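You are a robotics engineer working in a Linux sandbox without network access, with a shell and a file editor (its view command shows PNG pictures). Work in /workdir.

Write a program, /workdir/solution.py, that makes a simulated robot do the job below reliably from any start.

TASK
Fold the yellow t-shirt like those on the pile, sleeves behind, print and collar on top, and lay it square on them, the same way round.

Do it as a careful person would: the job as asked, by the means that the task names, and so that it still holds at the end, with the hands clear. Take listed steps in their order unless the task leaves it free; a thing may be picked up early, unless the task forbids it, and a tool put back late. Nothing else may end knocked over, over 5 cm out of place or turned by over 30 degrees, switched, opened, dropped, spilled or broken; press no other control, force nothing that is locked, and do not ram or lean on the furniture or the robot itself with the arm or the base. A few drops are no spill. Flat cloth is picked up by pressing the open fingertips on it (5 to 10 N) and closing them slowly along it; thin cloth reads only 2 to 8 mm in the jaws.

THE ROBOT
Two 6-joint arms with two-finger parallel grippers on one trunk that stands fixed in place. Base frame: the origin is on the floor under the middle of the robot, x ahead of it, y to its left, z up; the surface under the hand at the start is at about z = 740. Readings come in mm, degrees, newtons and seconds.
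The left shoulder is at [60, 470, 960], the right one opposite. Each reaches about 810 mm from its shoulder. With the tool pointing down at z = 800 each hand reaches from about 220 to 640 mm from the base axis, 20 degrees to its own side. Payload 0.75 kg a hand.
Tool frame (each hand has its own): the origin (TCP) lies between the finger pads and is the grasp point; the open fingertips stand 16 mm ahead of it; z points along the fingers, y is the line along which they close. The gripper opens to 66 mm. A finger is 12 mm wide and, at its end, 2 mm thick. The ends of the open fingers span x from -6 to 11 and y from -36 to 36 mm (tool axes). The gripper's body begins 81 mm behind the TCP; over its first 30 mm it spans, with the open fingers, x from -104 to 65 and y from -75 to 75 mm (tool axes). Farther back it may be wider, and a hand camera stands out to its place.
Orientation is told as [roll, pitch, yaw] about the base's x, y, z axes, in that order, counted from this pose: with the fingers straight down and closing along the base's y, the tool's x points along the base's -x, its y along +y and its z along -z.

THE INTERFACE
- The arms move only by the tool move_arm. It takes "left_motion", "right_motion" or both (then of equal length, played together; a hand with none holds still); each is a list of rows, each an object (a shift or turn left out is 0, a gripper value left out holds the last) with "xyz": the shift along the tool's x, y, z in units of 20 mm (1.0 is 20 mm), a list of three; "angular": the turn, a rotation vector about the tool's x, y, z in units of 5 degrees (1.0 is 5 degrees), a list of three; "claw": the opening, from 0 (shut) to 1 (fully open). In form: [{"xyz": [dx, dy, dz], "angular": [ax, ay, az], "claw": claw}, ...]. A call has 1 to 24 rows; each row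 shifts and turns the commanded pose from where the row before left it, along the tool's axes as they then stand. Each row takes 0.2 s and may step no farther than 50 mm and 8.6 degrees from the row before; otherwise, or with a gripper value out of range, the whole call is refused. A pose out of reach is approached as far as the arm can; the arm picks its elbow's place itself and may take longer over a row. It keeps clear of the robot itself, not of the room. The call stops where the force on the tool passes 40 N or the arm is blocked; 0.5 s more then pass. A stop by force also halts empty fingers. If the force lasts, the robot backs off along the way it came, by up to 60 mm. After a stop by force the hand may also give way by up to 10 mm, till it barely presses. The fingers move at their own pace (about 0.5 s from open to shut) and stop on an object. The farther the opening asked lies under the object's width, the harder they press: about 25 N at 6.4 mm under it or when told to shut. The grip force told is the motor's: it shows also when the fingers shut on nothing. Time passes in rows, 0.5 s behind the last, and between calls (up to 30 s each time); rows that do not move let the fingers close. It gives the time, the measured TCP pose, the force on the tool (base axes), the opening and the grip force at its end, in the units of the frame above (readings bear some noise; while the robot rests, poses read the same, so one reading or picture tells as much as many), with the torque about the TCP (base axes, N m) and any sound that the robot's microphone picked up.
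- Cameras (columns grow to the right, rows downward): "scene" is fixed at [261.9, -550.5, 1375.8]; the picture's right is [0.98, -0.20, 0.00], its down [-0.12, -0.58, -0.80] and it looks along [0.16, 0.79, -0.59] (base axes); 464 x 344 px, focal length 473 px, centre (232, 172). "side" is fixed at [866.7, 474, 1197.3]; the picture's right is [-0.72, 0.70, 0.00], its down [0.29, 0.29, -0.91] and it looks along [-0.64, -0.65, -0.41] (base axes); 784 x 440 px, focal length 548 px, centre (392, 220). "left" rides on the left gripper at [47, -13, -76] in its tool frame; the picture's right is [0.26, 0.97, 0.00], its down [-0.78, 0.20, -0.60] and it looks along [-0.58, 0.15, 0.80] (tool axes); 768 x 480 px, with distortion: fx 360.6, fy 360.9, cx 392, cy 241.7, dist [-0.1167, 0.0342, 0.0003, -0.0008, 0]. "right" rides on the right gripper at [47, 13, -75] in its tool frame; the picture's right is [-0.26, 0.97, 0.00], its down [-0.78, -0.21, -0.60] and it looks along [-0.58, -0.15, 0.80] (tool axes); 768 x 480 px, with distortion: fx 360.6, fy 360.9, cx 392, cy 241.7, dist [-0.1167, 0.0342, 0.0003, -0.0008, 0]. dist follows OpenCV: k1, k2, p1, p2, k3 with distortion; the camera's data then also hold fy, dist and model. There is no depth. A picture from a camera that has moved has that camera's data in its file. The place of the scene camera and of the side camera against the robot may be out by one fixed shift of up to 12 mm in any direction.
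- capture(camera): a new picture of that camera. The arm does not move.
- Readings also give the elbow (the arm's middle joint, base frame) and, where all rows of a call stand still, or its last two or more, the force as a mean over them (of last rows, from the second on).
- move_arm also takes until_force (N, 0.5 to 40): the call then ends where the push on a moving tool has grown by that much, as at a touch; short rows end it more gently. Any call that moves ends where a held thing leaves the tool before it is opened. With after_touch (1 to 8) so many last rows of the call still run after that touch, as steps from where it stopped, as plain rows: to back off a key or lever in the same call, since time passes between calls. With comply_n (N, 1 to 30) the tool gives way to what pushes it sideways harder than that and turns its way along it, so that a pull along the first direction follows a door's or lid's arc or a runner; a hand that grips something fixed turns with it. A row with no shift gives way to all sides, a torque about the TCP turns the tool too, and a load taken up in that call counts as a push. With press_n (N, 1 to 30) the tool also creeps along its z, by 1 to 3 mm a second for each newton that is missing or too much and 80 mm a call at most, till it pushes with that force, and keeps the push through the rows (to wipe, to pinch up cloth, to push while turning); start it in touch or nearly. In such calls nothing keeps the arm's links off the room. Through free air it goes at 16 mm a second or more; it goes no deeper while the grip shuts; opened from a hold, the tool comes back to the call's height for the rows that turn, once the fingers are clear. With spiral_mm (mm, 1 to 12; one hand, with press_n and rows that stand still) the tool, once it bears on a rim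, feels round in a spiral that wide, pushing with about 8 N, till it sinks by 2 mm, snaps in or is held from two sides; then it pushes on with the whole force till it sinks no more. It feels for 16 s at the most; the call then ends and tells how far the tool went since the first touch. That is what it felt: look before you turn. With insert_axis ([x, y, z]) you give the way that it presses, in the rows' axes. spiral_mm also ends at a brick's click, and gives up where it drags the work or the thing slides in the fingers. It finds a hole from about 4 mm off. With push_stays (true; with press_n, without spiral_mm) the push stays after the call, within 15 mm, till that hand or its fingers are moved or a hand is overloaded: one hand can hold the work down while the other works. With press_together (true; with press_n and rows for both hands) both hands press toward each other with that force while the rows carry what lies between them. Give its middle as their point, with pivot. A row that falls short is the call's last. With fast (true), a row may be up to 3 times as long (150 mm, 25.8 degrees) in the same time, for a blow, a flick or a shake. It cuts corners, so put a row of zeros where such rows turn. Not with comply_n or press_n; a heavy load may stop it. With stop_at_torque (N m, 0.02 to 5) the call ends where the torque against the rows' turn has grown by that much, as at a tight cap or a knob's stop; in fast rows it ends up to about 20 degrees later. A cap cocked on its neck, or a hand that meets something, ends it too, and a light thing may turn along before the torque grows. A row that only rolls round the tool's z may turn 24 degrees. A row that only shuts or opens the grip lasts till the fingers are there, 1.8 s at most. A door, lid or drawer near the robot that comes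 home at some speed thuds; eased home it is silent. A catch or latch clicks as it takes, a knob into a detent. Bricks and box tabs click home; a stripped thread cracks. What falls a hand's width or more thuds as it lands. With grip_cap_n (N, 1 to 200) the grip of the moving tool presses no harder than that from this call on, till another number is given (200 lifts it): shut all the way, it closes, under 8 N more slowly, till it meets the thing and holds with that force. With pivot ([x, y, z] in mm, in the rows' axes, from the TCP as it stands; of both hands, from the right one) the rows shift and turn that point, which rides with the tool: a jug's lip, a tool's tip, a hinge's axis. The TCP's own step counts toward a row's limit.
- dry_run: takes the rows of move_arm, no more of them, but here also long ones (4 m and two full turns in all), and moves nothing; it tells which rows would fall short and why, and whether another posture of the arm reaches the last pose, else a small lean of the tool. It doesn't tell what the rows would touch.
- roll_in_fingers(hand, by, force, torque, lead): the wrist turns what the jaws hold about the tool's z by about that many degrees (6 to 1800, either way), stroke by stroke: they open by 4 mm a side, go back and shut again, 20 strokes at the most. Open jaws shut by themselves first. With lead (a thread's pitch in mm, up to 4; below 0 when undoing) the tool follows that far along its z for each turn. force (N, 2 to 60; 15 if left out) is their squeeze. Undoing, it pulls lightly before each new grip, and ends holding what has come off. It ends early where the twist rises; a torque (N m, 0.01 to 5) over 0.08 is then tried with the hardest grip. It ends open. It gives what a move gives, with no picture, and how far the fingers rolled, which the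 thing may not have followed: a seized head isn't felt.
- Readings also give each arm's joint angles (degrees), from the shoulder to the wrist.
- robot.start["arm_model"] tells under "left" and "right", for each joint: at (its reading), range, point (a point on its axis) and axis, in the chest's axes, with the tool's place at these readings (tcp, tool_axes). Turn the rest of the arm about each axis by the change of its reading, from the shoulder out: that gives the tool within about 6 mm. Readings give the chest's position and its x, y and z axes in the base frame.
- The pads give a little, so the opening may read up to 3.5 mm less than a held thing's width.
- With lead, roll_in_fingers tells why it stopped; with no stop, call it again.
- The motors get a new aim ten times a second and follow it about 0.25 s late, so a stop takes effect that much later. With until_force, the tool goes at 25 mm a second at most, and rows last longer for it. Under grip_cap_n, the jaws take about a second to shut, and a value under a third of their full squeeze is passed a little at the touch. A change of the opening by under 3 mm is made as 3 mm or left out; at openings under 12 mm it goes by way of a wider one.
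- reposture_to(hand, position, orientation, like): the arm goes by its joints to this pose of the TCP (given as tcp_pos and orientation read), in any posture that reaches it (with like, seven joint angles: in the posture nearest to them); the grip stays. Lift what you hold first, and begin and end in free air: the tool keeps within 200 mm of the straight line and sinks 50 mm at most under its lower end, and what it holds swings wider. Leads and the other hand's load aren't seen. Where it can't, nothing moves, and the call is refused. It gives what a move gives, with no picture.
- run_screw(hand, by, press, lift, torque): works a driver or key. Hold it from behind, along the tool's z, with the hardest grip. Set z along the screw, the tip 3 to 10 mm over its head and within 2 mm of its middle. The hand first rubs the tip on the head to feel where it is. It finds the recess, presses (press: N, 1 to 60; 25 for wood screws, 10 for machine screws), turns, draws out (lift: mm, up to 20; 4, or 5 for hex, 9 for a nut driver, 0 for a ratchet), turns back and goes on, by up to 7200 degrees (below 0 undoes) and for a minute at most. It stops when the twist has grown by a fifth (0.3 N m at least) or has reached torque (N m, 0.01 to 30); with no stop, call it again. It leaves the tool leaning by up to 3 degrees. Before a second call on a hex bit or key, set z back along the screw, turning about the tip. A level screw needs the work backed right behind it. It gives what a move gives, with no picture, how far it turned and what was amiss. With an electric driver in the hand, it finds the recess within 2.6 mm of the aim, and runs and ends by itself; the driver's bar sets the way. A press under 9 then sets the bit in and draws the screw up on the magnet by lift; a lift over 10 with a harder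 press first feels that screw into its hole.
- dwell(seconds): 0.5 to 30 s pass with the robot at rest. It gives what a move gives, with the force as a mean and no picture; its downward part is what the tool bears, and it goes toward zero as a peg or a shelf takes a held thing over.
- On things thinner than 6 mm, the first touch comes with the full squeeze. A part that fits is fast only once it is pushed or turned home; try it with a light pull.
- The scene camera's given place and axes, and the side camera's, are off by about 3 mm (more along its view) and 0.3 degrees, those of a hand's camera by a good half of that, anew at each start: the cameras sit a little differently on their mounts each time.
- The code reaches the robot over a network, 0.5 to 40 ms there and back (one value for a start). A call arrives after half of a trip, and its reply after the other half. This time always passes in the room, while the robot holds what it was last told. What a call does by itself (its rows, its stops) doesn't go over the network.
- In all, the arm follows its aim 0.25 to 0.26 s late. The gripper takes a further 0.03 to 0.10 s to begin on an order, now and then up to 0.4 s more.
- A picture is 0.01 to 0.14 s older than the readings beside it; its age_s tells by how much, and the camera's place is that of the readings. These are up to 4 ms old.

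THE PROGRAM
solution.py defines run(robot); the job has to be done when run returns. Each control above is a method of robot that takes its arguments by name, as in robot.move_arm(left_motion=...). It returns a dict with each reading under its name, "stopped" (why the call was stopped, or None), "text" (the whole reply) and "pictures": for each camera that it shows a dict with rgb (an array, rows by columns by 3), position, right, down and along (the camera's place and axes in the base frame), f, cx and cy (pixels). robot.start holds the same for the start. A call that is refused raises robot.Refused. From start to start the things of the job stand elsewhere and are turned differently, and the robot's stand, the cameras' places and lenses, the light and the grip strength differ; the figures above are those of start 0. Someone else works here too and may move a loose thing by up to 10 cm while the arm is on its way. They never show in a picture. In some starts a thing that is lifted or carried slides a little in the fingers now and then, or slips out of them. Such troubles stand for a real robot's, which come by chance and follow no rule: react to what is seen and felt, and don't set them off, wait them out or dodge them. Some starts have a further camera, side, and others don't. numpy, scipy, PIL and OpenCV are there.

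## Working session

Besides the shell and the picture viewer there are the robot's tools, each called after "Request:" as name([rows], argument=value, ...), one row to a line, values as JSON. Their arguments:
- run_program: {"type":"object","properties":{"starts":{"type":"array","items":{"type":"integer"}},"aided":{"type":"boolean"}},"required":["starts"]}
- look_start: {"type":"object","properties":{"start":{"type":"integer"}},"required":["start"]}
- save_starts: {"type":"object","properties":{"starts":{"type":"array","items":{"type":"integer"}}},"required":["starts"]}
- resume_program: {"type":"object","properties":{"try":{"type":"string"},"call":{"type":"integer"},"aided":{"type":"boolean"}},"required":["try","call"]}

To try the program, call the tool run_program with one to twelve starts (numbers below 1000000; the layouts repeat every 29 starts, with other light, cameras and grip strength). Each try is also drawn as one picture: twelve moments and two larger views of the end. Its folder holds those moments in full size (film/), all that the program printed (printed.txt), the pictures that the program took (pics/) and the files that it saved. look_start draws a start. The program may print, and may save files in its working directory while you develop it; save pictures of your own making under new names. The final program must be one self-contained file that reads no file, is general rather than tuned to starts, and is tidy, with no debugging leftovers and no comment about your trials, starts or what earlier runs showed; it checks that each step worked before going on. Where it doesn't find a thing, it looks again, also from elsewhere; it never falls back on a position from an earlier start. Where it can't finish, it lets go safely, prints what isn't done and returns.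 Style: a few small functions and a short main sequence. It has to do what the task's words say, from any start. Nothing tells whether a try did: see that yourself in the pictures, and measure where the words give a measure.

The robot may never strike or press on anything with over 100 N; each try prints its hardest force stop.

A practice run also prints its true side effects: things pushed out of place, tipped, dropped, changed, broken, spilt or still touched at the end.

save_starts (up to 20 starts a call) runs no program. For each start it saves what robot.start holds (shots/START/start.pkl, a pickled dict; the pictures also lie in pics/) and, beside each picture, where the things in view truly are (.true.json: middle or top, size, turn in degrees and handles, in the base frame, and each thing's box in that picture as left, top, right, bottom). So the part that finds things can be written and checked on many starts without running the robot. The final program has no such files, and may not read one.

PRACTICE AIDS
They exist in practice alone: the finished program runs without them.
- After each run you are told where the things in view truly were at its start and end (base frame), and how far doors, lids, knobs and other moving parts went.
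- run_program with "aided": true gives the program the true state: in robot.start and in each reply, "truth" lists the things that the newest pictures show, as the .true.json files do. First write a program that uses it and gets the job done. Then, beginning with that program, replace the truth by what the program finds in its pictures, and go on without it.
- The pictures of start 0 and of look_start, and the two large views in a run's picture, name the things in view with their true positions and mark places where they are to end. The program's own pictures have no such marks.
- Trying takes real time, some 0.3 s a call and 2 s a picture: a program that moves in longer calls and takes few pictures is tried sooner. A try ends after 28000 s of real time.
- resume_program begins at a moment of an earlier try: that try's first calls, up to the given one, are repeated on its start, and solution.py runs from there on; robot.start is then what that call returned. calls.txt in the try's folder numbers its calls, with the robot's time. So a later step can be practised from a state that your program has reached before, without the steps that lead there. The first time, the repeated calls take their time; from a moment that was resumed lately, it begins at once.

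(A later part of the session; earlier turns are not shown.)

View /workdir/tmp/a.png

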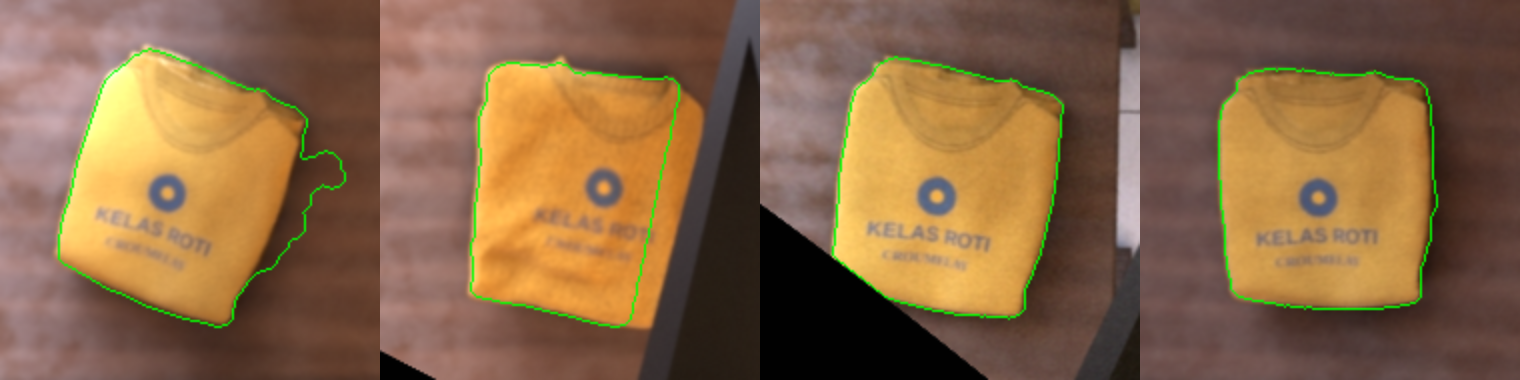

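```bash
cd /workdir; wc -l src/*.py; cat src/a_move.py
```

```text
  216 src/a_move.py
  308 src/b_see.py
  410 src/c_job.py
   95 src/dbg.py
    6 src/exp.py
 1035 total
"""Folds the t-shirt like those on the pile and lays it on them.

Places on the table are complex numbers x + iy (mm), angles are degrees, heights count from the table's top.
A pose is [x, y, z, lean towards x, lean towards y, yaw]; the fingers close across the yaw.
"""
from contextlib import suppress
from typing import NamedTuple

import cv2
import numpy as np
from scipy import ndimage
from scipy.optimize import least_squares
from scipy.spatial.transform import Rotation

TABLE = 740.0
LENGTH, WIDTH, PILE_HEIGHT = 244, 215, 41
HANDS = ("left", "right")
SHOULDER = {"left": np.array([60., 470, 960]), "right": np.array([60., -470, 960])}
DOWN = np.diag([-1., 1, -1])


class Setback(Exception):
    """A step did not work."""


def check(condition, complaint):
    if not condition:
        raise Setback(complaint)


def heading(angle):
    return np.exp(1j * np.radians(angle))


def bearing(z):
    return np.angle(z, deg=True)


def unit(z):
    return z / (abs(z) + 1e-9)


def wrap(angle, period=360):
    return (angle + period / 2) % period - period / 2


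def flat(points):
    return points[..., 0] + 1j * points[..., 1]


class Frame(NamedTuple):
    """A place and a direction on the table."""
    origin: complex
    axis: complex

    def world(self, z):
        return self.origin + self.axis * z

    def local(self, z):
        return (z - self.origin) / self.axis


# ---------------------------------------------------------------- moving

def pose(place, height, yaw, lean=0j):
    return np.array([place.real, place.imag, TABLE + height, lean.real, lean.imag, yaw])


def shifted(p, shift, up):
    return p + [shift.real, shift.imag, up, 0, 0, 0]


def raised(p, up):
    return shifted(p, 0j, up)


def rotation(p):
    lean = Rotation.from_rotvec([p[4], -p[3], 0], degrees=True)
    return (lean * Rotation.from_euler("z", p[5], degrees=True)).as_matrix() @ DOWN


def outward(hand, place):
    return bearing(place - flat(SHOULDER[hand]))


def slack(hand, position, leans):
    """How far inside the arm's range the tool is at this position, for each of these leans."""
    leans = np.radians(np.atleast_2d(leans))
    tilt = np.linalg.norm(leans, axis=1)
    tool = np.c_[leans * np.sinc(tilt / np.pi)[:, None], -np.cos(tilt)]
    wrist = position - 200 * tool - SHOULDER[hand]
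    radius, span = abs(flat(wrist)), np.linalg.norm(wrist, axis=1)
    slope, bend = np.arctan2(radius, wrist[:, 2]), np.arccos(np.minimum(span / 606, 1))
    along = (tool[:, 2] + 1j * (flat(tool) / unit(flat(wrist))).real) * np.exp(-1j * (slope + bend))
    pitch = np.degrees(np.arccos(np.clip(along.real, -1, 1)))
    return np.min([595 - span, 2 * (78.8 - np.degrees(slope - bend)), 2 * (120 - pitch), 100 * along.imag - 12], axis=0)


def reachable(hand, p):
    """The pose, leaning more or less far away from the shoulder and drawn back towards it as the arm needs."""
    out = heading(outward(hand, flat(p)))
    way = np.array([out.real, out.imag])
    leans = np.linspace([p[3:5]] * 2, np.outer((110, -10), way), 220).reshape(-1, 2)
    for back in range(0, 100, 3):
        position = p[:3] - back * np.r_[way, 0]
        room = np.minimum(slack(hand, position, leans), 0)
        if room.max() == 0:
            break
    return np.r_[position, leans[room.argmax()], p[5]]


def touching(hand, place, yaw, tilt=0, top=0):
    """The pose with both fingertips on a surface round this place, tilted as far as the arm needs."""
    for lean in sorted(range(47), key=lambda lean: abs(lean - tilt)):
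        p = pose(place, top, yaw, lean * heading(yaw))
        axes = rotation(p)
        p[:2] -= (axes @ [5, 0, 16])[:2]
        p[2] -= min((axes @ [x, 0, 16])[2] for x in (-6, 11))
        if slack(hand, p[:3], p[3:5])[0] >= 0:
            break
    return p


def closing(hand, place, along, tilt, top):
    """The touching pose that closes as nearly along this direction as the arm can."""
    out = outward(hand, place)
    bias = -25 if hand == "left" else 25
    off = wrap(bearing(along) + 90 - out - bias, 180) + bias
    for cut in range(0, 120, 5):
        p = touching(hand, place, out + np.sign(off) * max(abs(off) - cut, 0), tilt, top)
        if slack(hand, p[:3], p[3:5])[0] >= 0:
            return p
    raise Setback(f"the {hand} hand does not reach the cloth")


def viewpoint(hand, place):
    """A pose whose camera sees this place from above, between the open fingers."""
    side = 1 if hand == "left" else -1
    at = complex(np.clip(place.real + 90, 480, 560), np.clip(place.imag + 215 * side, -690, 690))
    out = outward(hand, at)
    return pose(at, 530, out - 160 * side, 36 * heading(out))


class Arms:
    """Moves the hands along lists of poses."""

    def __init__(self, robot):
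        self.robot, self.reply = robot, robot.start
        self.goal = {hand: self.measured(hand) for hand in HANDS}
        self.sent = dict(self.goal)

    def measured(self, hand):
        position = np.array(self.reply[hand + "_tcp_pos"], float)
        axes = Rotation.from_euler("xyz", self.reply[hand + "_orientation"], degrees=True).as_matrix() @ DOWN
        lean = unit(flat(axes[:, 2])) * np.degrees(np.arccos(np.clip(-axes[2, 2], -1, 1)))
        p = np.r_[position, lean.real, lean.imag, 0]
        out = outward(hand, flat(p))
        p[5] = out + wrap(-bearing(flat((rotation(p).T @ axes)[:, 0])) - out)
        return p

    def rows(self, legs, step, turn):
        """Equally many rows for each hand, from the first pose of its leg to the second."""
        paths = {hand: np.array([self.sent[hand], *(reachable(hand, p) for p in np.linspace(*leg, 13)[1:])])
                 for hand, leg in legs.items()}
        cost = np.zeros(12)
        for path in paths.values():
            turns = Rotation.from_matrix([rotation(p).T @ rotation(q) for p, q in zip(path, path[1:])])
            shifts = np.linalg.norm(np.diff(path[:, :3], axis=0), axis=1)
            cost = np.max([cost, shifts / step, np.degrees(turns.magnitude()) / turn], axis=0)
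        time = np.r_[0, np.cumsum(cost + 1e-6)]
        ticks = np.linspace(0, time[-1], int(time[-1]) + 2)
        rows = {}
        for hand, path in paths.items():
            self.goal[hand], self.sent[hand] = legs[hand][1], path[-1]
            path = np.array([np.interp(ticks, time, column) for column in path.T]).T
            rows[hand] = [{"xyz": list(rotation(p).T @ (q - p)[:3] / 20),
                           "angular": list(Rotation.from_matrix(rotation(p).T @ rotation(q)).as_rotvec(True) / 5)}
                          for p, q in zip(path, path[1:])]
        return rows

    def call(self, rows, **options):
        """Plays the rows; tells whether the arms could follow them all."""
        try:
            self.reply = self.robot.move_arm(**{hand + "_motion": rows[hand] for hand in rows}, **options)
        except self.robot.Refused as refusal:
            self.reply = dict(self.reply, stopped=str(refusal))
        short = self.reply["stopped"] or "out of reach" in self.reply["text"]
        for hand in rows if short else ():
            self.goal[hand] = self.sent[hand] = self.measured(hand)
        check(not self.reply["stopped"], self.reply["stopped"])
        return not short

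    def go(self, paths, step=48, turn=8, opening=None, retries=2, **options):
        """paths gives each moving hand a pose or a list of poses; step may be a list, one for each leg."""
        paths = {hand: np.atleast_2d(path) for hand, path in paths.items()}
        rows = {hand: [] for hand in paths}
        for i, size in enumerate(np.broadcast_to(step, max(map(len, paths.values())))):
            legs = {hand: (self.goal[hand], path[min(i, len(path) - 1)]) for hand, path in paths.items()}
            for hand, leg in self.rows(legs, size, turn).items():
                rows[hand] += leg if opening is None else [dict(row, claw=opening[hand] / 66) for row in leg]
        for i in range(0, max(map(len, rows.values())), 24):
            if not self.call({hand: rows[hand][i:i + 24] for hand in rows}, **options):
                if max(np.linalg.norm((path[-1] - self.goal[hand])[:3]) for hand, path in paths.items()) > 30:
                    check(retries, "a pose is out of reach")
                    self.go({hand: path[-1] for hand, path in paths.items()}, np.max(step), turn, opening, retries - 1, **options)
                return

    def swift(self, paths, opening=None):
        self.go(paths, step=90, turn=22, opening=opening or dict.fromkeys(paths, 66), fast=True)

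    def grip(self, hands, opening, **options):
        self.call({hand: [{"claw": opening / 66}] for hand in hands}, **options)

    def holds(self, hand, thickness=1):
        return thickness < self.reply[hand + "_gripper_width"] < 24
```

```bash
cd /workdir; cat src/b_see.py
```

```text
# ---------------------------------------------------------------- seeing

CELL, CORNER, SHAPE = 2.0, 120 - 780j, (410, 720)
GRID = CORNER + CELL * flat(np.stack(np.indices(SHAPE), -1))
ASIDE = {"left": 440 + 230j, "right": 460 - 420j}
FINGERS = ([(0, 120), (300, 108), (300, 180), (140, 480), (0, 480)],
           [(480, 200), (508, 165), (768, 285), (768, 480), (525, 480)])


def blur(image, sigma):
    return cv2.GaussianBlur(image.astype(np.float32), (0, 0), sigma)


def morph(mask, kind, radius):
    disc = cv2.getStructuringElement(cv2.MORPH_ELLIPSE, (2 * int(radius / CELL) + 1,) * 2)
    return cv2.morphologyEx(mask.astype(np.uint8), kind, disc) > 0


def patches(mask, least=5000):
    """The connected parts of a mask with more than this area, the largest first."""
    _, labels, stats, _ = cv2.connectedComponentsWithStats(mask.astype(np.uint8))
    areas = stats[1:, cv2.CC_STAT_AREA] * CELL ** 2
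    return [labels == i + 1 for i in np.argsort(-areas) if areas[i] > least]


class View:
    """One picture, with a correction (turn in degrees, shift in mm) of its camera's pose."""

    def __init__(self, name, picture, fix=(0,) * 6):
        self.picture, self.fix = picture, np.array(fix, float)
        self.doubt = np.repeat((3, 6) if name in HANDS else (.3, 8), 3)
        self.trust = 1 if name in HANDS else .3
        free = np.ones(picture["rgb"].shape[:2], np.uint8)
        for finger in map(np.array, FINGERS if name in HANDS else ()):
            if name == "right":
                finger[:, 0] = np.where(finger[:, 0] < 768, 784 - finger[:, 0], 0)
            cv2.fillPoly(free, [finger], 0)
        self.layers = np.dstack([np.log(blur(picture["rgb"], .7) + 3), free]).astype(np.float32)

    def camera(self, fix):
        axes = np.array([self.picture[key] for key in ("right", "down", "along")], float)
        return self.picture["position"] + fix[3:], cv2.Rodrigues(np.radians(fix[:3]))[0].T @ axes

    def rays(self, places, height=0):
        position, axes = self.camera(self.fix)
        return (np.stack([places.real, places.imag, np.full(places.shape, TABLE + height)], -1) - position) @ axes.T

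    def hits(self, rays, fix):
        position, axes = self.camera(fix)
        rays = rays @ axes
        return flat(position) + flat(rays) * (TABLE - position[2]) / rays[:, 2]

    def from_above(self, height=0):
        """On the grid at this height: the logarithm of the colours, how steeply they are seen, and where wood is."""
        p, rays = self.picture, self.rays(GRID, height)
        k1, k2 = p.get("dist", (0, 0))[:2]
        u = rays[..., :2] / np.maximum(rays[..., 2:], 1)
        r = np.minimum((u ** 2).sum(-1, keepdims=True), 3)
        u = u * (1 + k1 * r + k2 * r * r) * (p["f"], p.get("fy", p["f"])) + (p["cx"], p["cy"])
        top = cv2.remap(self.layers, np.clip(u, -9, 9999).astype(np.float32), None, cv2.INTER_LINEAR)
        steep = (p["position"][2] - TABLE - height) / np.linalg.norm(rays, axis=-1)
        steep *= (top[..., 3] > .99) & (steep > .33)
        red, yellow = top[..., 0] - top[..., 1], top[..., 1] - top[..., 2]
        wood = (steep > 0) & (top[..., 1] > 3.2) & (red > .08) & (yellow < .36) & (yellow < red)
        return top[..., :3], steep, wood

    def read_grain(self):
        colour, _, wood = self.from_above()
        self.wood = mask = morph(wood, cv2.MORPH_ERODE, 6).astype(np.float32)

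        def mean(image, sigma):
            return blur(image * mask, sigma) / (blur(mask, sigma) + 1e-4)

        bands = [mean(c, 1.5) - mean(c, 7) for c in (colour[..., 0] - colour[..., 2], colour.mean(-1))]
        self.grain = np.dstack([band * mask / (np.sqrt(mean(band ** 2, 14)) + 1e-3) for band in bands])


def grain_matches(a, b, reach, half=22):
    """Pairs of places at which two views show the same patch of the wood's grain."""
    size = 2 * half + 1
    cover = [cv2.blur(view.wood, (size, size), borderType=cv2.BORDER_CONSTANT) for view in (a, b)]
    pairs = []
    for i, j in np.argwhere(((cover[0] > .85) & (cover[1] > .6))[half:-half:18, half:-half:18]) * 18:
        i0, j0 = max(i - reach, 0), max(j - reach, 0)
        patch = a.grain[i:i + size, j:j + size]
        score = cv2.matchTemplate(b.grain[i0:i + size + reach, j0:j + size + reach], patch, cv2.TM_CCORR)
        u, v = np.unravel_index(score.argmax(), score.shape)
        if score[u, v] > .42 * patch.size and 0 < u < score.shape[0] - 1 and 0 < v < score.shape[1] - 1:
            pairs.append([GRID[i + half, j + half], GRID[i0 + u + half, j0 + v + half]])
    return np.array(pairs)


def register(views, known=()):
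    """Corrects the views' poses until they agree on the grain, with each other and with the known ones."""
    everyone = [*views, *known]
    for reach, tolerance in (40, 10), (12, 3), (5, 2):
        for view in views:
            view.read_grain()
        links = [(i, j, a.rays(pairs[:, 0]), b.rays(pairs[:, 1]))
                 for i, a in enumerate(views) for j, b in enumerate(everyone) if j > i
                 for pairs in [grain_matches(a, b, reach)] if len(pairs) >= 4]

        def misfit(x):
            fixes = [*x.reshape(-1, 6), *(view.fix for view in known)]
            out = [fix / view.doubt for fix, view in zip(fixes, views)]
            for i, j, a, b in links:
                gap = (everyone[i].hits(a, fixes[i]) - everyone[j].hits(b, fixes[j])) / tolerance
                size = abs(gap) ** 2 + 1e-9
                out.append((.5 * gap * np.sqrt(np.log1p(size) / size)).view(float))
            return np.concatenate(out)

        best = least_squares(misfit, np.ravel([view.fix for view in views]), max_nfev=20).x
        for view, fix in zip(views, best.reshape(-1, 6)):
            view.fix = fix


def below_median(image, radius=30):
    """By how much each cell lies under the median of its surroundings."""
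    return cv2.medianBlur(np.clip(image * 100 + 100, 0, 255).astype(np.uint8), int(radius / CELL) * 2 + 1) / 100 - 1 - image


class Top:
    """Where the views together show wood, yellow cloth and its print, seen from above."""

    def __init__(self, views, height=4, left_edge=np.inf):
        yellow, self.wood, self.seen, self.close = np.zeros((4, *SHAPE), bool)
        ink, best = np.zeros((2, *SHAPE))
        for view in views:
            colour, steep, wood = view.from_above(height)
            if not wood.any():
                continue
            red, green, blue = np.moveaxis(colour - np.median(colour[wood], axis=0), -1, 0)
            cloth = (steep > 0) & (green - blue > np.interp(green, (.35, .9), (.34, .12)))
            cloth &= np.where(GRID.imag < left_edge, green > -1, (green > .1) & (green - blue > .34))
            clear = cv2.distanceTransform((steep > 0).astype(np.uint8), cv2.DIST_L2, 3).clip(max=8)
            merit = clear * steep ** 2 * view.trust
            for gap, share in (4, .2), (24, .01):
                merit *= np.where(morph(cloth | wood, cv2.MORPH_CLOSE, gap), 1, share)
            self.close |= (steep > 0) & (view.trust == 1)
            use = merit > best
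            best[use], yellow[use], self.wood[use], self.seen[use] = merit[use], cloth[use], wood[use], True
            ink[use] = np.minimum(below_median(red - blue), 1.5 * below_median(red))[use]
        yellow = morph(yellow, cv2.MORPH_OPEN, 2)
        self.cloth = ndimage.binary_fill_holes(yellow | morph(yellow, cv2.MORPH_CLOSE, 14) & ~self.wood)
        self.ink = np.maximum(ink - .07, 0) * morph(self.cloth, cv2.MORPH_ERODE, 10)

    def left_edge(self):
        """The y at which the table ends on the left."""
        rows = (GRID[:, 0].real > 300) & (GRID[:, 0].real < 780)
        share = self.wood[rows].sum(0) / ((self.seen & ~self.cloth)[rows].sum(0) + 1)
        beyond = (GRID[0].imag > 0) & (share < .75)
        return GRID[0].imag[beyond].min(initial=GRID.imag.max())

    def logo(self, mask):
        """The frame of the print on this cloth (in its ring, towards the collar), or None."""
        ink = self.ink * mask
        dense = blur(ink, 5)
        if dense.max() < .2:
            return None
        ring = GRID.flat[dense.argmax()]
        for _ in range(3):
            ring = np.average(GRID, weights=ink * (abs(GRID - ring) < 26))
        text = ink * (abs(GRID - ring) > 30) * (abs(GRID - ring) < 95)
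        if text.sum() < 10:
            return None
        return Frame(ring, unit(ring - np.average(GRID, weights=text)))


def resampled(line, step=4):
    length = np.r_[0, np.cumsum(abs(np.diff(line)))]
    return np.interp(np.arange(0, length[-1], step), length, line)


def outline(mask):
    """Points round the mask, clockwise and 4 mm apart."""
    contours = cv2.findContours(mask.astype(np.uint8), cv2.RETR_EXTERNAL, cv2.CHAIN_APPROX_NONE)[0]
    line = CORNER + CELL * flat(max(contours, key=len)[:, 0, ::-1])
    line = ndimage.gaussian_filter1d(line, 2, mode="wrap")
    return resampled(line if (line.conj() * np.roll(line, 1)).imag.sum() > 0 else line[::-1])


class Box(NamedTuple):
    """A rectangle of cloth; its frame lies in its middle."""
    frame: Frame
    length: float
    width: float
    bulge: float


def box(mask, axis):
    """The rectangle whose sides follow the mask's edges, with its length roughly along this axis."""
    line = outline(mask)
    edges = np.roll(line, 10) - line
    for _ in range(4):
        off = wrap(bearing(edges / axis), 90)
        axis = axis * heading(np.average(off, weights=1 / (1 + (off / 12) ** 4)))
    z = line / axis
    middle = complex(z.real.max() + z.real.min(), z.imag.max() + z.imag.min()) / 2
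    z = z - middle
    ends, sides = z.real[abs(z.imag) < .75 * z.imag.max()], z.imag[abs(z.real) < .7 * z.real.max()]
    low, high = (complex(*(sign * np.percentile(sign * v[sign * v > 0], 70) for v in (ends, sides))) for sign in (-1, 1))
    size, z = high - low, z - (high + low) / 2
    bulge = np.maximum(abs(z.real) - size.real / 2, abs(z.imag) - size.imag / 2).max()
    return Box(Frame((middle + (high + low) / 2) * axis, axis), size.real, size.imag, bulge)


# The flat shirt's outline from the collar over one shoulder: real parts count towards the hem, imaginary ones sideways.
COLLAR = [-53j, 14 - 30j, 19, 14 + 30j, 53j, 42 + 146j]
SLEEVE = [108 + 268j, 205 + 218j]


def matches(line, corners):
    """For each point of the outline: the frame that fits these corners to it from there on, and the misfit."""
    model = resampled(np.array(corners))
    runs = line[(np.arange(len(line))[:, None] + np.arange(len(model))) % len(line)]
    axes = unit(runs @ (model - model.mean()).conj())
    origins = runs.mean(1) - axes * model.mean()
    return origins, axes, np.sqrt((abs(origins[:, None] + axes[:, None] * model - runs) ** 2).mean(1))


def collar(line):
    """The shirt's frame at its collar, and whether the collar, a shoulder and its sleeve show clearly."""
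    rough = matches(line, COLLAR + SLEEVE)[2]
    origins, axes, fine = matches(line, COLLAR)
    i = (rough + 2 * fine).argmin()
    return Frame(origins[i], axes[i]), rough[i] < 16 and fine[i] < 7.5


def farthest(line, direction):
    return line[(line / direction).real.argmax()]


class Eyes:
    """Looks at the table with the hands' cameras and the scene camera."""

    def __init__(self, robot, arms):
        self.robot, self.arms = robot, arms
        pictures = robot.start["pictures"]
        fixed = [View(name, pictures[name]) for name in ("scene", "side") if name in pictures]
        self.views = self.pictures(**ASIDE)
        self.known = fixed + self.views
        register(self.known)
        for view in self.known:
            view.read_grain()
        self.views.append(fixed[0])
        self.left_edge = Top(self.views).left_edge()
        self.pile = None
        self.find_pile()

    def pictures(self, **places):
        """Pictures of these places; any other empty hand gets out of the way."""
        idle = {hand: place for hand, place in ASIDE.items() if not self.arms.holds(hand)}
        self.arms.swift({hand: viewpoint(hand, place) for hand, place in {**idle, **places}.items()})
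        return [View(hand, self.robot.capture(camera=hand)["pictures"][hand]) for hand in places]

    def look(self, scene=True, more=False, **places):
        """Takes new pictures, in place of the last ones or in addition to them."""
        views = self.pictures(**places)
        register(views, self.known)
        if scene:
            views.append(View("scene", self.robot.capture(camera="scene")["pictures"]["scene"], self.known[0].fix))
        self.views = views + self.views * more

    def top(self, height=4):
        return Top(self.views, height, self.left_edge)

    def find_pile(self, laden=False):
        """Notes the rectangle of the pile, with its axis towards the collars; tells whether it showed clearly."""
        top = self.top(PILE_HEIGHT + (5 if laden else -9))
        masks = patches(morph(top.cloth, cv2.MORPH_OPEN, 12), 20000)
        if laden:
            found = [(box(mask, self.pile.frame.axis), mask) for mask in masks if abs(GRID[mask].mean() - self.pile.frame.origin) < 220]
        else:
            found = [(box(mask, logo.axis), mask) for mask in masks for logo in [top.logo(mask)] if logo and logo.origin.imag < 0]
        if not found:
            return False
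        self.pile, mask = min(found, key=lambda pair: pair[0].frame.origin.imag)
        sized = self.pile.bulge < 15 and abs(self.pile.length - LENGTH + 8) < 18 and abs(self.pile.width - WIDTH) < 22
        return top.close[morph(mask, cv2.MORPH_DILATE, 8)].all() and (sized or laden)

    def locate_pile(self, laden=False):
        """Looks at the pile, from more sides if it does not show clearly."""
        for shift in 0, -80 + 80j, -120j, 80 + 150j:
            self.look(scene=False, more=shift != 0, right=shift + (self.pile.frame.origin if self.pile else ASIDE["right"]))
            clear = self.find_pile(laden)
            note("laden" if laden else "clear", clear, *(np.round(self.pile.frame.origin), bearing(self.pile.frame.axis), self.pile[1:]) if self.pile else ())
            if clear:
                break
        check(self.pile, "the pile is not in sight")
        return self.pile.frame

    def loose_cloth(self, top, least):
        """The patches of cloth on the table beside the pile."""
        z = self.pile.frame.local(GRID)
        beside = ((abs(z.real) > LENGTH / 2 + 26) | (abs(z.imag) > WIDTH / 2 + 26)) & (z.imag > -WIDTH / 2)
        return patches(top.cloth & beside & (GRID.real < 790), least)

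    def shirt(self):
        """The mask of the shirt on the table, and whether its print shows; looks again if it is not in sight."""
        for place in None, 380 + 80j, 560 + 330j:
            if place:
                self.look(more=True, left=place)
            top = self.top()
            for mask in self.loose_cloth(top, 12000):
                return mask, (top.ink * mask).sum() * CELL ** 2 > 280
        raise Setback("the shirt is not in sight")
```

```bash
cd /workdir; cat src/c_job.py
```

```text
# ---------------------------------------------------------------- handling cloth

def set_down(arms, poses, openings, press):
    """Brings the open fingertips down to these touching poses and past them, allowing for the arms' lag."""
    arms.swift({hand: raised(p, 90) for hand, p in poses.items()}, openings)
    arms.go({hand: raised(p, 28) for hand, p in poses.items()}, step=32)
    lag = {hand: np.r_[(arms.sent[hand] - arms.measured(hand))[:3].clip(-12, 12), 0, 0, 0] for hand in poses}
    arms.go({hand: raised(p + lag[hand], -press) for hand, p in poses.items()}, step=16)


class Bite(NamedTuple):
    """Where the jaws are centred, the direction in which they close, the way into the cloth, and their opening."""
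    place: complex
    along: complex
    inward: complex
    opening: float
    tilt: float = 0
    top: float = 0


def take(arms, bites, press=3, thickness=1):
    """Pinches the cloth with each hand; one that holds less than this thickness tries again farther in."""
    poses, empty = {}, list(bites)
    for attempt in range(3):
        for hand in empty:
            bite = bites[hand]
            poses[hand] = closing(hand, bite.place + 7 * attempt * bite.inward, bite.along, bite.tilt, bite.top)
        try:
            set_down(arms, {hand: poses[hand] for hand in empty}, {hand: bites[hand].opening for hand in empty}, press + 2 * attempt)
            arms.grip(empty, 0, grip_cap_n=25)
        except Setback:
            arms.go({hand: raised(arms.goal[hand], 2) for hand in empty})
            arms.grip(empty, 0, grip_cap_n=25)
        empty = [hand for hand in bites if not arms.holds(hand, thickness)]
        if not empty:
            break
    check(all(map(arms.holds, bites)), "the fingers found no hold on the cloth")
    return poses


def carry(arms, paths, step=48):
    arms.go(paths, step)
    check(all(map(arms.holds, paths)), "the cloth slipped out of the fingers")


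def let_go(arms, hands, away, opening=28):
    """Opens the fingers, draws them out of the cloth by this shift and lifts them."""
    arms.grip(hands, opening)
    arms.go({hand: [shifted(arms.goal[hand], away, up) for up in (28, 95)] for hand in hands}, step=[25, 40])


def lay(arms, ends, yaws, drop, starts):
    """Lifts the shirt by both hands, sets its lower edge down far off and draws it flat towards the robot."""
    lift, draw = {}, {}
    for hand, end, yaw, x in zip(HANDS, ends, yaws, starts):
        now, far = arms.goal[hand], complex(x, end.imag)
        lift[hand] = [pose(flat(now), max(160, now[2] - TABLE), now[5]),
                      pose((flat(now) + far) / 2 - 40, drop + 20, yaw, 10), pose(far, drop + 45, yaw, 20)]
        draw[hand] = [pose(far, drop + 15, yaw, 20), pose(end + 60, 85, yaw, 22), pose(end, 24, yaw, 22)]
    carry(arms, lift)
    carry(arms, draw)


def nudge(arms, hand, place, shift, turn, top=0):
    """Slides and turns the folded shirt with the open fingertips pressed on its middle."""
    yaw = outward(hand, place + shift / 2) - turn / 2
    path = [touching(hand, place + k * shift, yaw + k * turn, top=top) for k in (0, 1)]
    tilt = max(abs(flat(p[3:])) for p in path)
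    path = [touching(hand, place + k * shift, yaw + k * turn, tilt, top) for k in np.linspace(0, 1, 4)]
    set_down(arms, {hand: path[0]}, None, 0)
    lag = arms.goal[hand] - path[0]
    arms.go({hand: [p + lag for p in path[1:]]}, step=20, turn=6)
    arms.go({hand: raised(arms.goal[hand], 80)})


def put_down(arms):
    """After a setback: lays whatever the hands still hold on the free part of the table."""
    keeper = next(filter(arms.holds, HANDS), None)
    for hand in sorted(HANDS, key=lambda hand: hand == keeper):
        with suppress(Setback):
            if hand == keeper:
                end = 410 + (290j if hand == "left" else 20j)
                yaw, now = outward(hand, 420 + 130j), arms.goal[hand]
                arms.go({hand: [pose(flat(now), max(330, now[2] - TABLE), now[5]), pose(430 + 130j, 450, yaw), pose(end, 70, yaw)]})
        with suppress(Setback):
            if arms.goal[hand][2] < TABLE + 450 or arms.holds(hand):
                let_go(arms, [hand], 0j, 50)
            arms.swift({hand: viewpoint(hand, SURVEY[hand])})


# ---------------------------------------------------------------- the job

SURVEY = {"left": 450 + 235j, "right": 430 + 0j}
FOLD, NEAR_X = 104, 308


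def hem_place(eyes, wanted):
    """The y nearest to the wanted one at which the hem stays clear of the pile."""
    corners = eyes.pile.frame.world((np.array([1, -1]) * LENGTH + 1j * WIDTH) / 2)
    return max(wanted, corners.imag.max() + 30)


def loose_end(mask, side):
    """A bite on the corner of the shirt that sticks out to this side (1 is left, -1 right)."""
    line, middle = outline(mask), GRID[mask].mean()
    line = line[abs(line - flat(SHOULDER["left"])) < 715]
    check(len(line), "the shirt is out of reach")
    end = line[(.6 * abs(line - middle) + .4 * ((line - middle) / heading(105 * side)).real).argmax()]
    line = line[abs(line - end) < 75]
    out = unit(line.mean() - middle) * heading(25 * side)
    return Bite(farthest(line, out) - 23 * out, 1j * out, -out, 52)


def shoulder_bite(frame):
    return Bite(frame.world(50 + 1j * FOLD), 1j * frame.axis, frame.axis, 40)


def spread(arms, eyes, side):
    """Hangs the shirt from a loose end and lays it out between that and its lowest corner, which stays held."""
    take(arms, {"left": loose_end(eyes.shirt()[0], side)})
    arms.swift({"right": viewpoint("right", SURVEY["right"])})
    carry(arms, {"left": [pose(400 + 100j, 260, -47), pose(380 - 20j, 630, -57, 70 * heading(-57))]})
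    carry(arms, {"left": [pose(place, height, outward("left", place), lean * heading(outward("left", place)))
                          for place, height, lean in ((380 - 10j, 540, 66), (385 + 100j, 450, 55), (395 + 240j, 360, 42), (400 + 370j, 300, 32))]})
    eyes.look(scene=False, right=SURVEY["right"])
    cloth = [GRID[mask] for mask in eyes.loose_cloth(eyes.top(), 1500)]
    check(cloth, "the shirt does not hang down to the table")
    cloth = np.concatenate([part for part in cloth if part.imag.max() > 60] or cloth)
    end = cloth.imag.min()
    note("tail", end)
    check(end < 170, "the shirt's lowest corner is not on the table")
    take(arms, {"right": Bite(cloth[abs(cloth.imag - end - 17) < 8].mean(), 1, 1j, 52)})
    y, span = hem_place(eyes, -170), np.clip(520 - .8 * end, 440, 530)
    lay(arms, (NEAR_X + 1j * (y + span), NEAR_X + 1j * y), (-90, 90), 300, (660, 660))
    let_go(arms, ["left"], 0j, 66)
    return y


def lay_out(arms, eyes, side):
    """Lays the shirt flat with its collar to the left; tells whether its front is up."""
    for _ in range(4):
        eyes.look(left=480 + 1j * (spread(arms, eyes, side) + 290))
        mask, printed = eyes.shirt()
        frame, clear = collar(outline(mask))
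        note("diagonal", clear, printed, bearing(frame.axis), mask.sum() * CELL ** 2)
        if clear and abs(bearing(frame.axis * heading(120))) < 50 and mask.sum() * CELL ** 2 > 98000:
            yaw = take(arms, {"left": shoulder_bite(frame)})["left"][5] - bearing(frame.axis) - 90
            y = hem_place(eyes, -70 if printed else -130)
            lay(arms, (NEAR_X + 20 + 1j * (y + 410), NEAR_X + 1j * y), (yaw, 90), 400, (780, 690))
            let_go(arms, HANDS, -28 + 0j)
            return not printed
        let_go(arms, ["right"], 0j)
        eyes.look(**SURVEY)
        side = -1
    raise Setback("the collar did not come to lie open")


def near_edge(line, frame):
    """The frame at the collar that runs along the near edge, that edge's distance from it, and its waviness."""
    z = frame.local(line)
    edge = z[(z.real > 70) & (z.real < 410) & (z.imag < z.imag.min() + 110)]
    fit = np.polyfit(edge.real, edge.imag, 1)
    return Frame(frame.origin, frame.axis * heading(np.degrees(fit[0]))), -fit[1], np.ptp(edge.imag - np.polyval(fit, edge.real))


def fold_near_side(arms, eyes, front_up):
    """Turns the shirt over by its far fold line until it lies on its front with the near side folded in."""
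    for _ in range(5):
        eyes.look(**SURVEY)
        mask, printed = eyes.shirt()
        line, front_up = outline(mask), front_up or printed
        frame, clear = collar(line)
        check(clear, "the collar does not show")
        along, half, waviness = near_edge(line, frame)
        corner = farthest(line, along.axis * heading(35))
        z = along.local(corner)
        note("flat", front_up, np.round(frame.origin), bearing(frame.axis), bearing(along.axis), half, waviness, np.round(z))
        if not front_up and 75 < half < 122 and waviness < 30 and 430 < z.real < 510 and 205 < half + z.imag < 300:
            return line, along, half
        check(z.real > 420 and z.imag > 40, "the hem does not lie open")
        hem = np.roll(line, -abs(line - corner).argmin())[:26]
        inward = -1j * unit(hem[-1] - hem[5])
        inset = int(np.interp(z.imag, (40, 110), (5, 18)))
        poses = take(arms, {"left": shoulder_bite(frame), "right": Bite(hem[inset] + 12 * inward, inward, inward, 54)})
        yaws = poses["left"][5] - bearing(frame.axis) - 90, poses["right"][5] - bearing(-inward) - 90
        y = hem_place(eyes, -70 if front_up else -130) + 31
        lay(arms, (NEAR_X + 1j * (y + 399), NEAR_X + 1j * y), yaws, 365, (790, 690))
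        let_go(arms, HANDS, -28 + 0j)
        front_up = not front_up
    raise Setback("the near side did not fold straight")


def fold_far_side(arms, eyes, line, frame, half):
    """Carries the far sleeve and the far corner of the hem over onto the back, so that the strip narrows to the hem."""
    outs = {"left": frame.axis * heading(105), "right": frame.axis * heading(45)}
    corners = {hand: farthest(line, out) for hand, out in outs.items()}
    poses = take(arms, {hand: Bite(corners[hand] - 8 * out, out, -out, 40) for hand, out in outs.items()})
    hem, shoulder = frame.local(corners["right"]), 1j * (2 * np.clip(half, 99, 108) - half)
    end = complex(hem.real, max(hem.imag - 100, 138 - half))
    frame = Frame(frame.world(shoulder), frame.axis * unit(end - shoulder))
    paths = {}
    for hand, height, yaw in ("left", 40, -90), ("right", 28, 90):
        z = frame.local(corners[hand] - 22 * outs[hand])
        landing = z.imag - 8 if hand == "left" else z.imag + 6
        paths[hand] = [pose(frame.world(z - .5j * (z.imag + landing) * (1 - np.cos(k * np.pi))),
                            26 + k * (height - 26) + .6 * z.imag * np.sin(k * np.pi),
                            poses[hand][5] + k * (yaw - poses[hand][5]), 45j * k * frame.axis) for k in np.linspace(.2, 1, 5)]
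    carry(arms, paths)
    let_go(arms, HANDS, -45j * frame.axis, 34)


def fold_hem(arms, eyes):
    """Draws the strip in by its hem and lays the hem on the shoulders."""
    eyes.look(**SURVEY)
    mask = eyes.shirt()[0]
    frame, length, width, bulge = strip = box(mask, 1j)
    z = frame.local(outline(mask))
    hem, shoulders = (z.imag[abs(z.real - at) < 15] for at in (25 - length / 2, length / 2 - 75))
    note("strip", np.round(frame.origin), bearing(frame.axis), strip[1:], np.ptp(hem), np.ptp(shoulders))
    check(420 < length < 510 and 160 < width < 235 and bulge < 45, "the sides are not folded square")
    start, end = (frame.world(complex(at, (sides.min() + sides.max()) / 2)) for at, sides in ((-length / 2, hem), (length / 2 - 75, shoulders)))
    axis, half = unit(end - start), np.ptp(hem) / 2 - 13
    frame = Frame(start, axis)
    way = (15, 120), (-75, 262), (10, 230), (105, 180), (176, 110), (211, 60)
    take(arms, {hand: Bite(frame.world(13 - 1j * side * half), 1j * axis, axis * heading(45 * side), 44, tilt)
                for hand, side, tilt in (("left", 1, 44), ("right", -1, 35))}, thickness=1.7)
    paths = {}
    for hand, side, sag, tilts in ("left", -1, 15, (45, 55, 50, 50, 55, 55)), ("right", 1, 5, (25, 35, 30, 20, 10, 0)):
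        paths[hand] = [pose(frame.world(complex(ahead, side * half - 11 * (ahead > 20))),
                            height + sag * (height > 200), bearing(side * axis), tilt * side * axis)
                       for (ahead, height), tilt in zip(way, tilts)]
    carry(arms, paths, 35)
    let_go(arms, HANDS, 25 * axis, 36)


def folded(eyes, axis):
    """The rectangle of the folded shirt on the table."""
    found = box(eyes.shirt()[0], axis)
    note("bundle", np.round(found.frame.origin), bearing(found.frame.axis), found[1:])
    check(abs(found.length - LENGTH) < 50 and abs(found.width - WIDTH) < 45 and found.bulge < 45,
          "the shirt is not folded to the pile's size")
    return found


def awkwardness(pile):
    """By how much a pile standing there lies outside what both hands can cover."""
    reach = [abs(pile.world(z) - flat(SHOULDER["left"])) - most for z, most in ((140 + 58j, 745), (-108 + 58j, 660))]
    return np.maximum([*reach, 295 - pile.world(-108 + 58j).real, 2 * abs(bearing(pile.axis) - 8) - 24], 0).sum(0)


def working_place(pile):
    """A place for the pile that both hands reach and that one curved push from the side leads to."""
    travel, slant, bend = np.meshgrid(np.arange(0, 440, 8), np.arange(-12, 13, 3), np.linspace(-.16, .16, 17))
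    places = Frame(pile.origin + 1j * pile.axis * travel * heading(slant + bend * travel / 2), pile.axis * heading(bend * travel))
    cost = awkwardness(places) + travel / 30 + np.maximum(places.origin.imag + 160, 0) / 3 + abs(slant) / 2 + 20 * abs(bend)
    return Frame(places.origin.flat[cost.argmin()], places.axis.flat[cost.argmin()])


def turn_shirt(arms, eyes, beside):
    """Turns the folded shirt until its collar points at the robot, clear of this place of the pile."""
    goal = Frame(complex(400, beside.world(np.array([-122 + 107j, 122 + 107j])).imag.max() + 170), heading(170))
    frame = Frame(430 + 60j, 1j)
    for _ in range(4):
        eyes.look(left=frame.origin)
        frame = folded(eyes, frame.axis).frame
        shift, turn = goal.origin - frame.origin, bearing(goal.axis / frame.axis)
        if abs(shift) < 30 and shift.imag < 18 and abs(turn) < 22:
            return frame
        nudge(arms, "left", frame.origin, 1.1 * shift, 1.2 * turn)
        frame = goal
    raise Setback("the shirt did not turn")


def push(arms, start, end):
    """Pushes the pile along an arc, with both fingertips where the line of its drag meets its side."""
    turn, chord = bearing(end.axis / start.axis), end.origin - start.origin
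    way = chord / start.axis / heading(turn / 2)
    side = -np.sign(way.imag)
    offset = (88 ** 2 * np.radians(turn) + side * WIDTH / 2 * way.real) / way.imag
    contact = complex(np.clip(offset, -70, 70), side * (WIDTH / 2 - 2))
    path = []
    for k, gap in (0, 42), *((k, 0) for k in np.linspace(0, 1, 7)):
        frame = Frame(start.origin + k * chord * heading((k - 1) * turn / 2), start.axis * heading(k * turn))
        path.append(touching("right", frame.world(contact + 1j * side * gap), bearing(frame.axis) - 90 * side, 14, -2))
    arms.swift({"right": raised(path[0], 100)})
    with suppress(Setback):
        arms.go({"right": path}, step=24)
    arms.go({"right": [shifted(arms.goal["right"], 25j * side * end.axis, up) for up in (15, 125)]}, step=40)


def slide_pile(arms, eyes, goal, laden=False):
    """Pushes the pile from its side towards this place and looks where it has got to."""
    with suppress(Setback):
        push(arms, eyes.pile.frame, goal)
        eyes.pile = eyes.pile._replace(frame=goal)
    eyes.locate_pile(laden)


def fetch_pile(arms, eyes):
    """Slides the pile within reach of both hands."""
    for _ in range(3):
        place = working_place(eyes.pile.frame)
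        note("fetch", np.round(place.origin), bearing(place.axis), awkwardness(eyes.pile.frame), awkwardness(place))
        if awkwardness(eyes.pile.frame) < 25 or abs(place.origin - eyes.pile.frame.origin) < 20:
            break
        slide_pile(arms, eyes, place)
    check(awkwardness(eyes.pile.frame) < 70, "the pile did not come within reach")
    return eyes.pile.frame


def return_pile(arms, eyes, home):
    """Slides the pile back; it may stay turned a little where that lets the push run straighter."""
    for _ in range(4):
        pile = eyes.pile.frame
        note("return", np.round(home.local(pile.origin)), bearing(pile.axis / home.axis))
        if abs(pile.local(home.origin).imag) < 22:
            break
        slant = wrap(bearing((home.origin - pile.origin) / (pile.axis + home.axis)) + 90, 180)
        slide_pile(arms, eyes, Frame(home.origin, home.axis * heading(np.clip(2 * (slant - np.clip(slant, -5, 5)), -12, 12))), True)
    if abs(eyes.pile.frame.origin - home.origin) > 50:
        print("Not done: the pile is not back in its place.")


def lay_on_pile(arms, shirt, pile):
    """Lifts the shirt by its fold, hangs its collar over the pile's far edge and draws it flat."""
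    frame, length, _, _ = shirt
    half, tilt, fold, sides = 55, 38, 12 - length / 2, {"left": -1, "right": 1}
    poses = take(arms, {hand: Bite(frame.world(complex(fold, side * half)), frame.axis, frame.axis, 52, tilt)
                        for hand, side in sides.items()}, press=4, thickness=2.4)
    turn, end = bearing(-pile.axis / frame.axis), VAR["end"] - np.clip(length + 5, 236, 270) / 2
    way = [(frame.world(fold - ahead), height, 0, 0) for ahead, height in ((10, 60), (20, 180), (15, 290))]
    way += [(pile.world(ahead - 5j), PILE_HEIGHT + height, 1, lean)
            for ahead, height, lean in ((140, 262, 15), (130, 228, 15), (85, 215, 20), (10, 162, 20), (-65, 75, 20), (end, VAR["low"], 20))]
    paths = {}
    for hand, side in sides.items():
        outs = 1j * side * frame.axis, -1j * side * pile.axis
        paths[hand] = [pose(place + (half + 4) * outs[k], height, poses[hand][5] + k * turn, lean * pile.axis - tilt * outs[k])
                       for place, height, k, lean in way]
    carry(arms, {hand: path[:4] for hand, path in paths.items()}, [48, 48, 48, 36])
    arms.robot.dwell(seconds=1)
    carry(arms, {hand: path[4:] for hand, path in paths.items()}, 35)
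    if VAR["soft"]:
        arms.grip(HANDS, 15)
        arms.go({hand: shifted(arms.goal[hand], -16 * pile.axis, 8) for hand in HANDS}, step=10)
    let_go(arms, HANDS, (-16 if VAR["soft"] else -30) * pile.axis, 36)


def lies_square(eyes, pile):
    """Judges the shirt on the pile by its print and by the outline of both."""
    eyes.look(scene=False, right=pile.origin)
    top = eyes.top(PILE_HEIGHT + 10)
    masks = patches(top.cloth & (abs(GRID - pile.origin) < 300))
    if not masks or eyes.loose_cloth(top, 12000):
        return False
    logo, z, found = top.logo(masks[0]), pile.local(outline(masks[0])), box(masks[0], pile.axis)
    note("on pile", logo and np.round(pile.local(logo.origin)), logo and bearing(logo.axis / pile.axis), z.real.min(), z.real.max(), z.imag.min(), z.imag.max(),
         bearing(found.frame.axis / pile.axis), found[1:])
    within = abs(z.real).max() < LENGTH / 2 + 22 and abs(z.imag).max() < WIDTH / 2 + 22
    return within and found.width < WIDTH + 23 and found.bulge < 12 and logo and abs(pile.local(logo.origin)) < 24


def take_off(arms, eyes, pile):
    """Moves the shirt from the pile, or from beside it, to the free part of the table."""
    if not any(map(arms.holds, HANDS)):
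        eyes.look(**SURVEY)
        beside = eyes.loose_cloth(eyes.top(), 8000)
        on_top = Bite(pile.world(-75 + 45j), pile.axis, pile.axis, 52, top=PILE_HEIGHT)
        with suppress(Setback):
            take(arms, {"left": loose_end(beside[0], 1) if beside else on_top})
    put_down(arms)


def stack(arms, eyes, last_try):
    """Slides the pile within reach of both hands, lays the shirt on it, and slides it back; tells whether it lies square."""
    frame = turn_shirt(arms, eyes, working_place(eyes.locate_pile()))
    home = eyes.locate_pile()
    note("home", np.round(home.origin), bearing(home.axis))
    try:
        place = fetch_pile(arms, eyes)
        eyes.look(left=frame.origin + 40j)
        lay_on_pile(arms, folded(eyes, frame.axis), place)
        square = lies_square(eyes, place)
        check(square or last_try, "the shirt does not lie square on the pile")
        return square
    except Setback:
        take_off(arms, eyes, eyes.pile.frame)
        eyes.locate_pile()
        raise
    finally:
        return_pile(arms, eyes, home)


def run(robot):
    arms, eyes = Arms(robot), None
    for attempt in range(VAR["attempts"]):
        try:
            eyes = eyes or Eyes(robot, arms)
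            eyes.locate_pile()
            eyes.look(**SURVEY)
            front_up = lay_out(arms, eyes, 1 if attempt else -1)
            fold_far_side(arms, eyes, *fold_near_side(arms, eyes, front_up))
            fold_hem(arms, eyes)
            square = stack(arms, eyes, attempt >= VAR["attempts"] - 2)
            print("The shirt lies folded on the pile." if square else "Not done: the shirt lies on the pile, but not square.")
            return
        except Setback as setback:
            print("Setback:", setback)
            put_down(arms)
    print("Not done: the shirt is not folded on the pile.")
```

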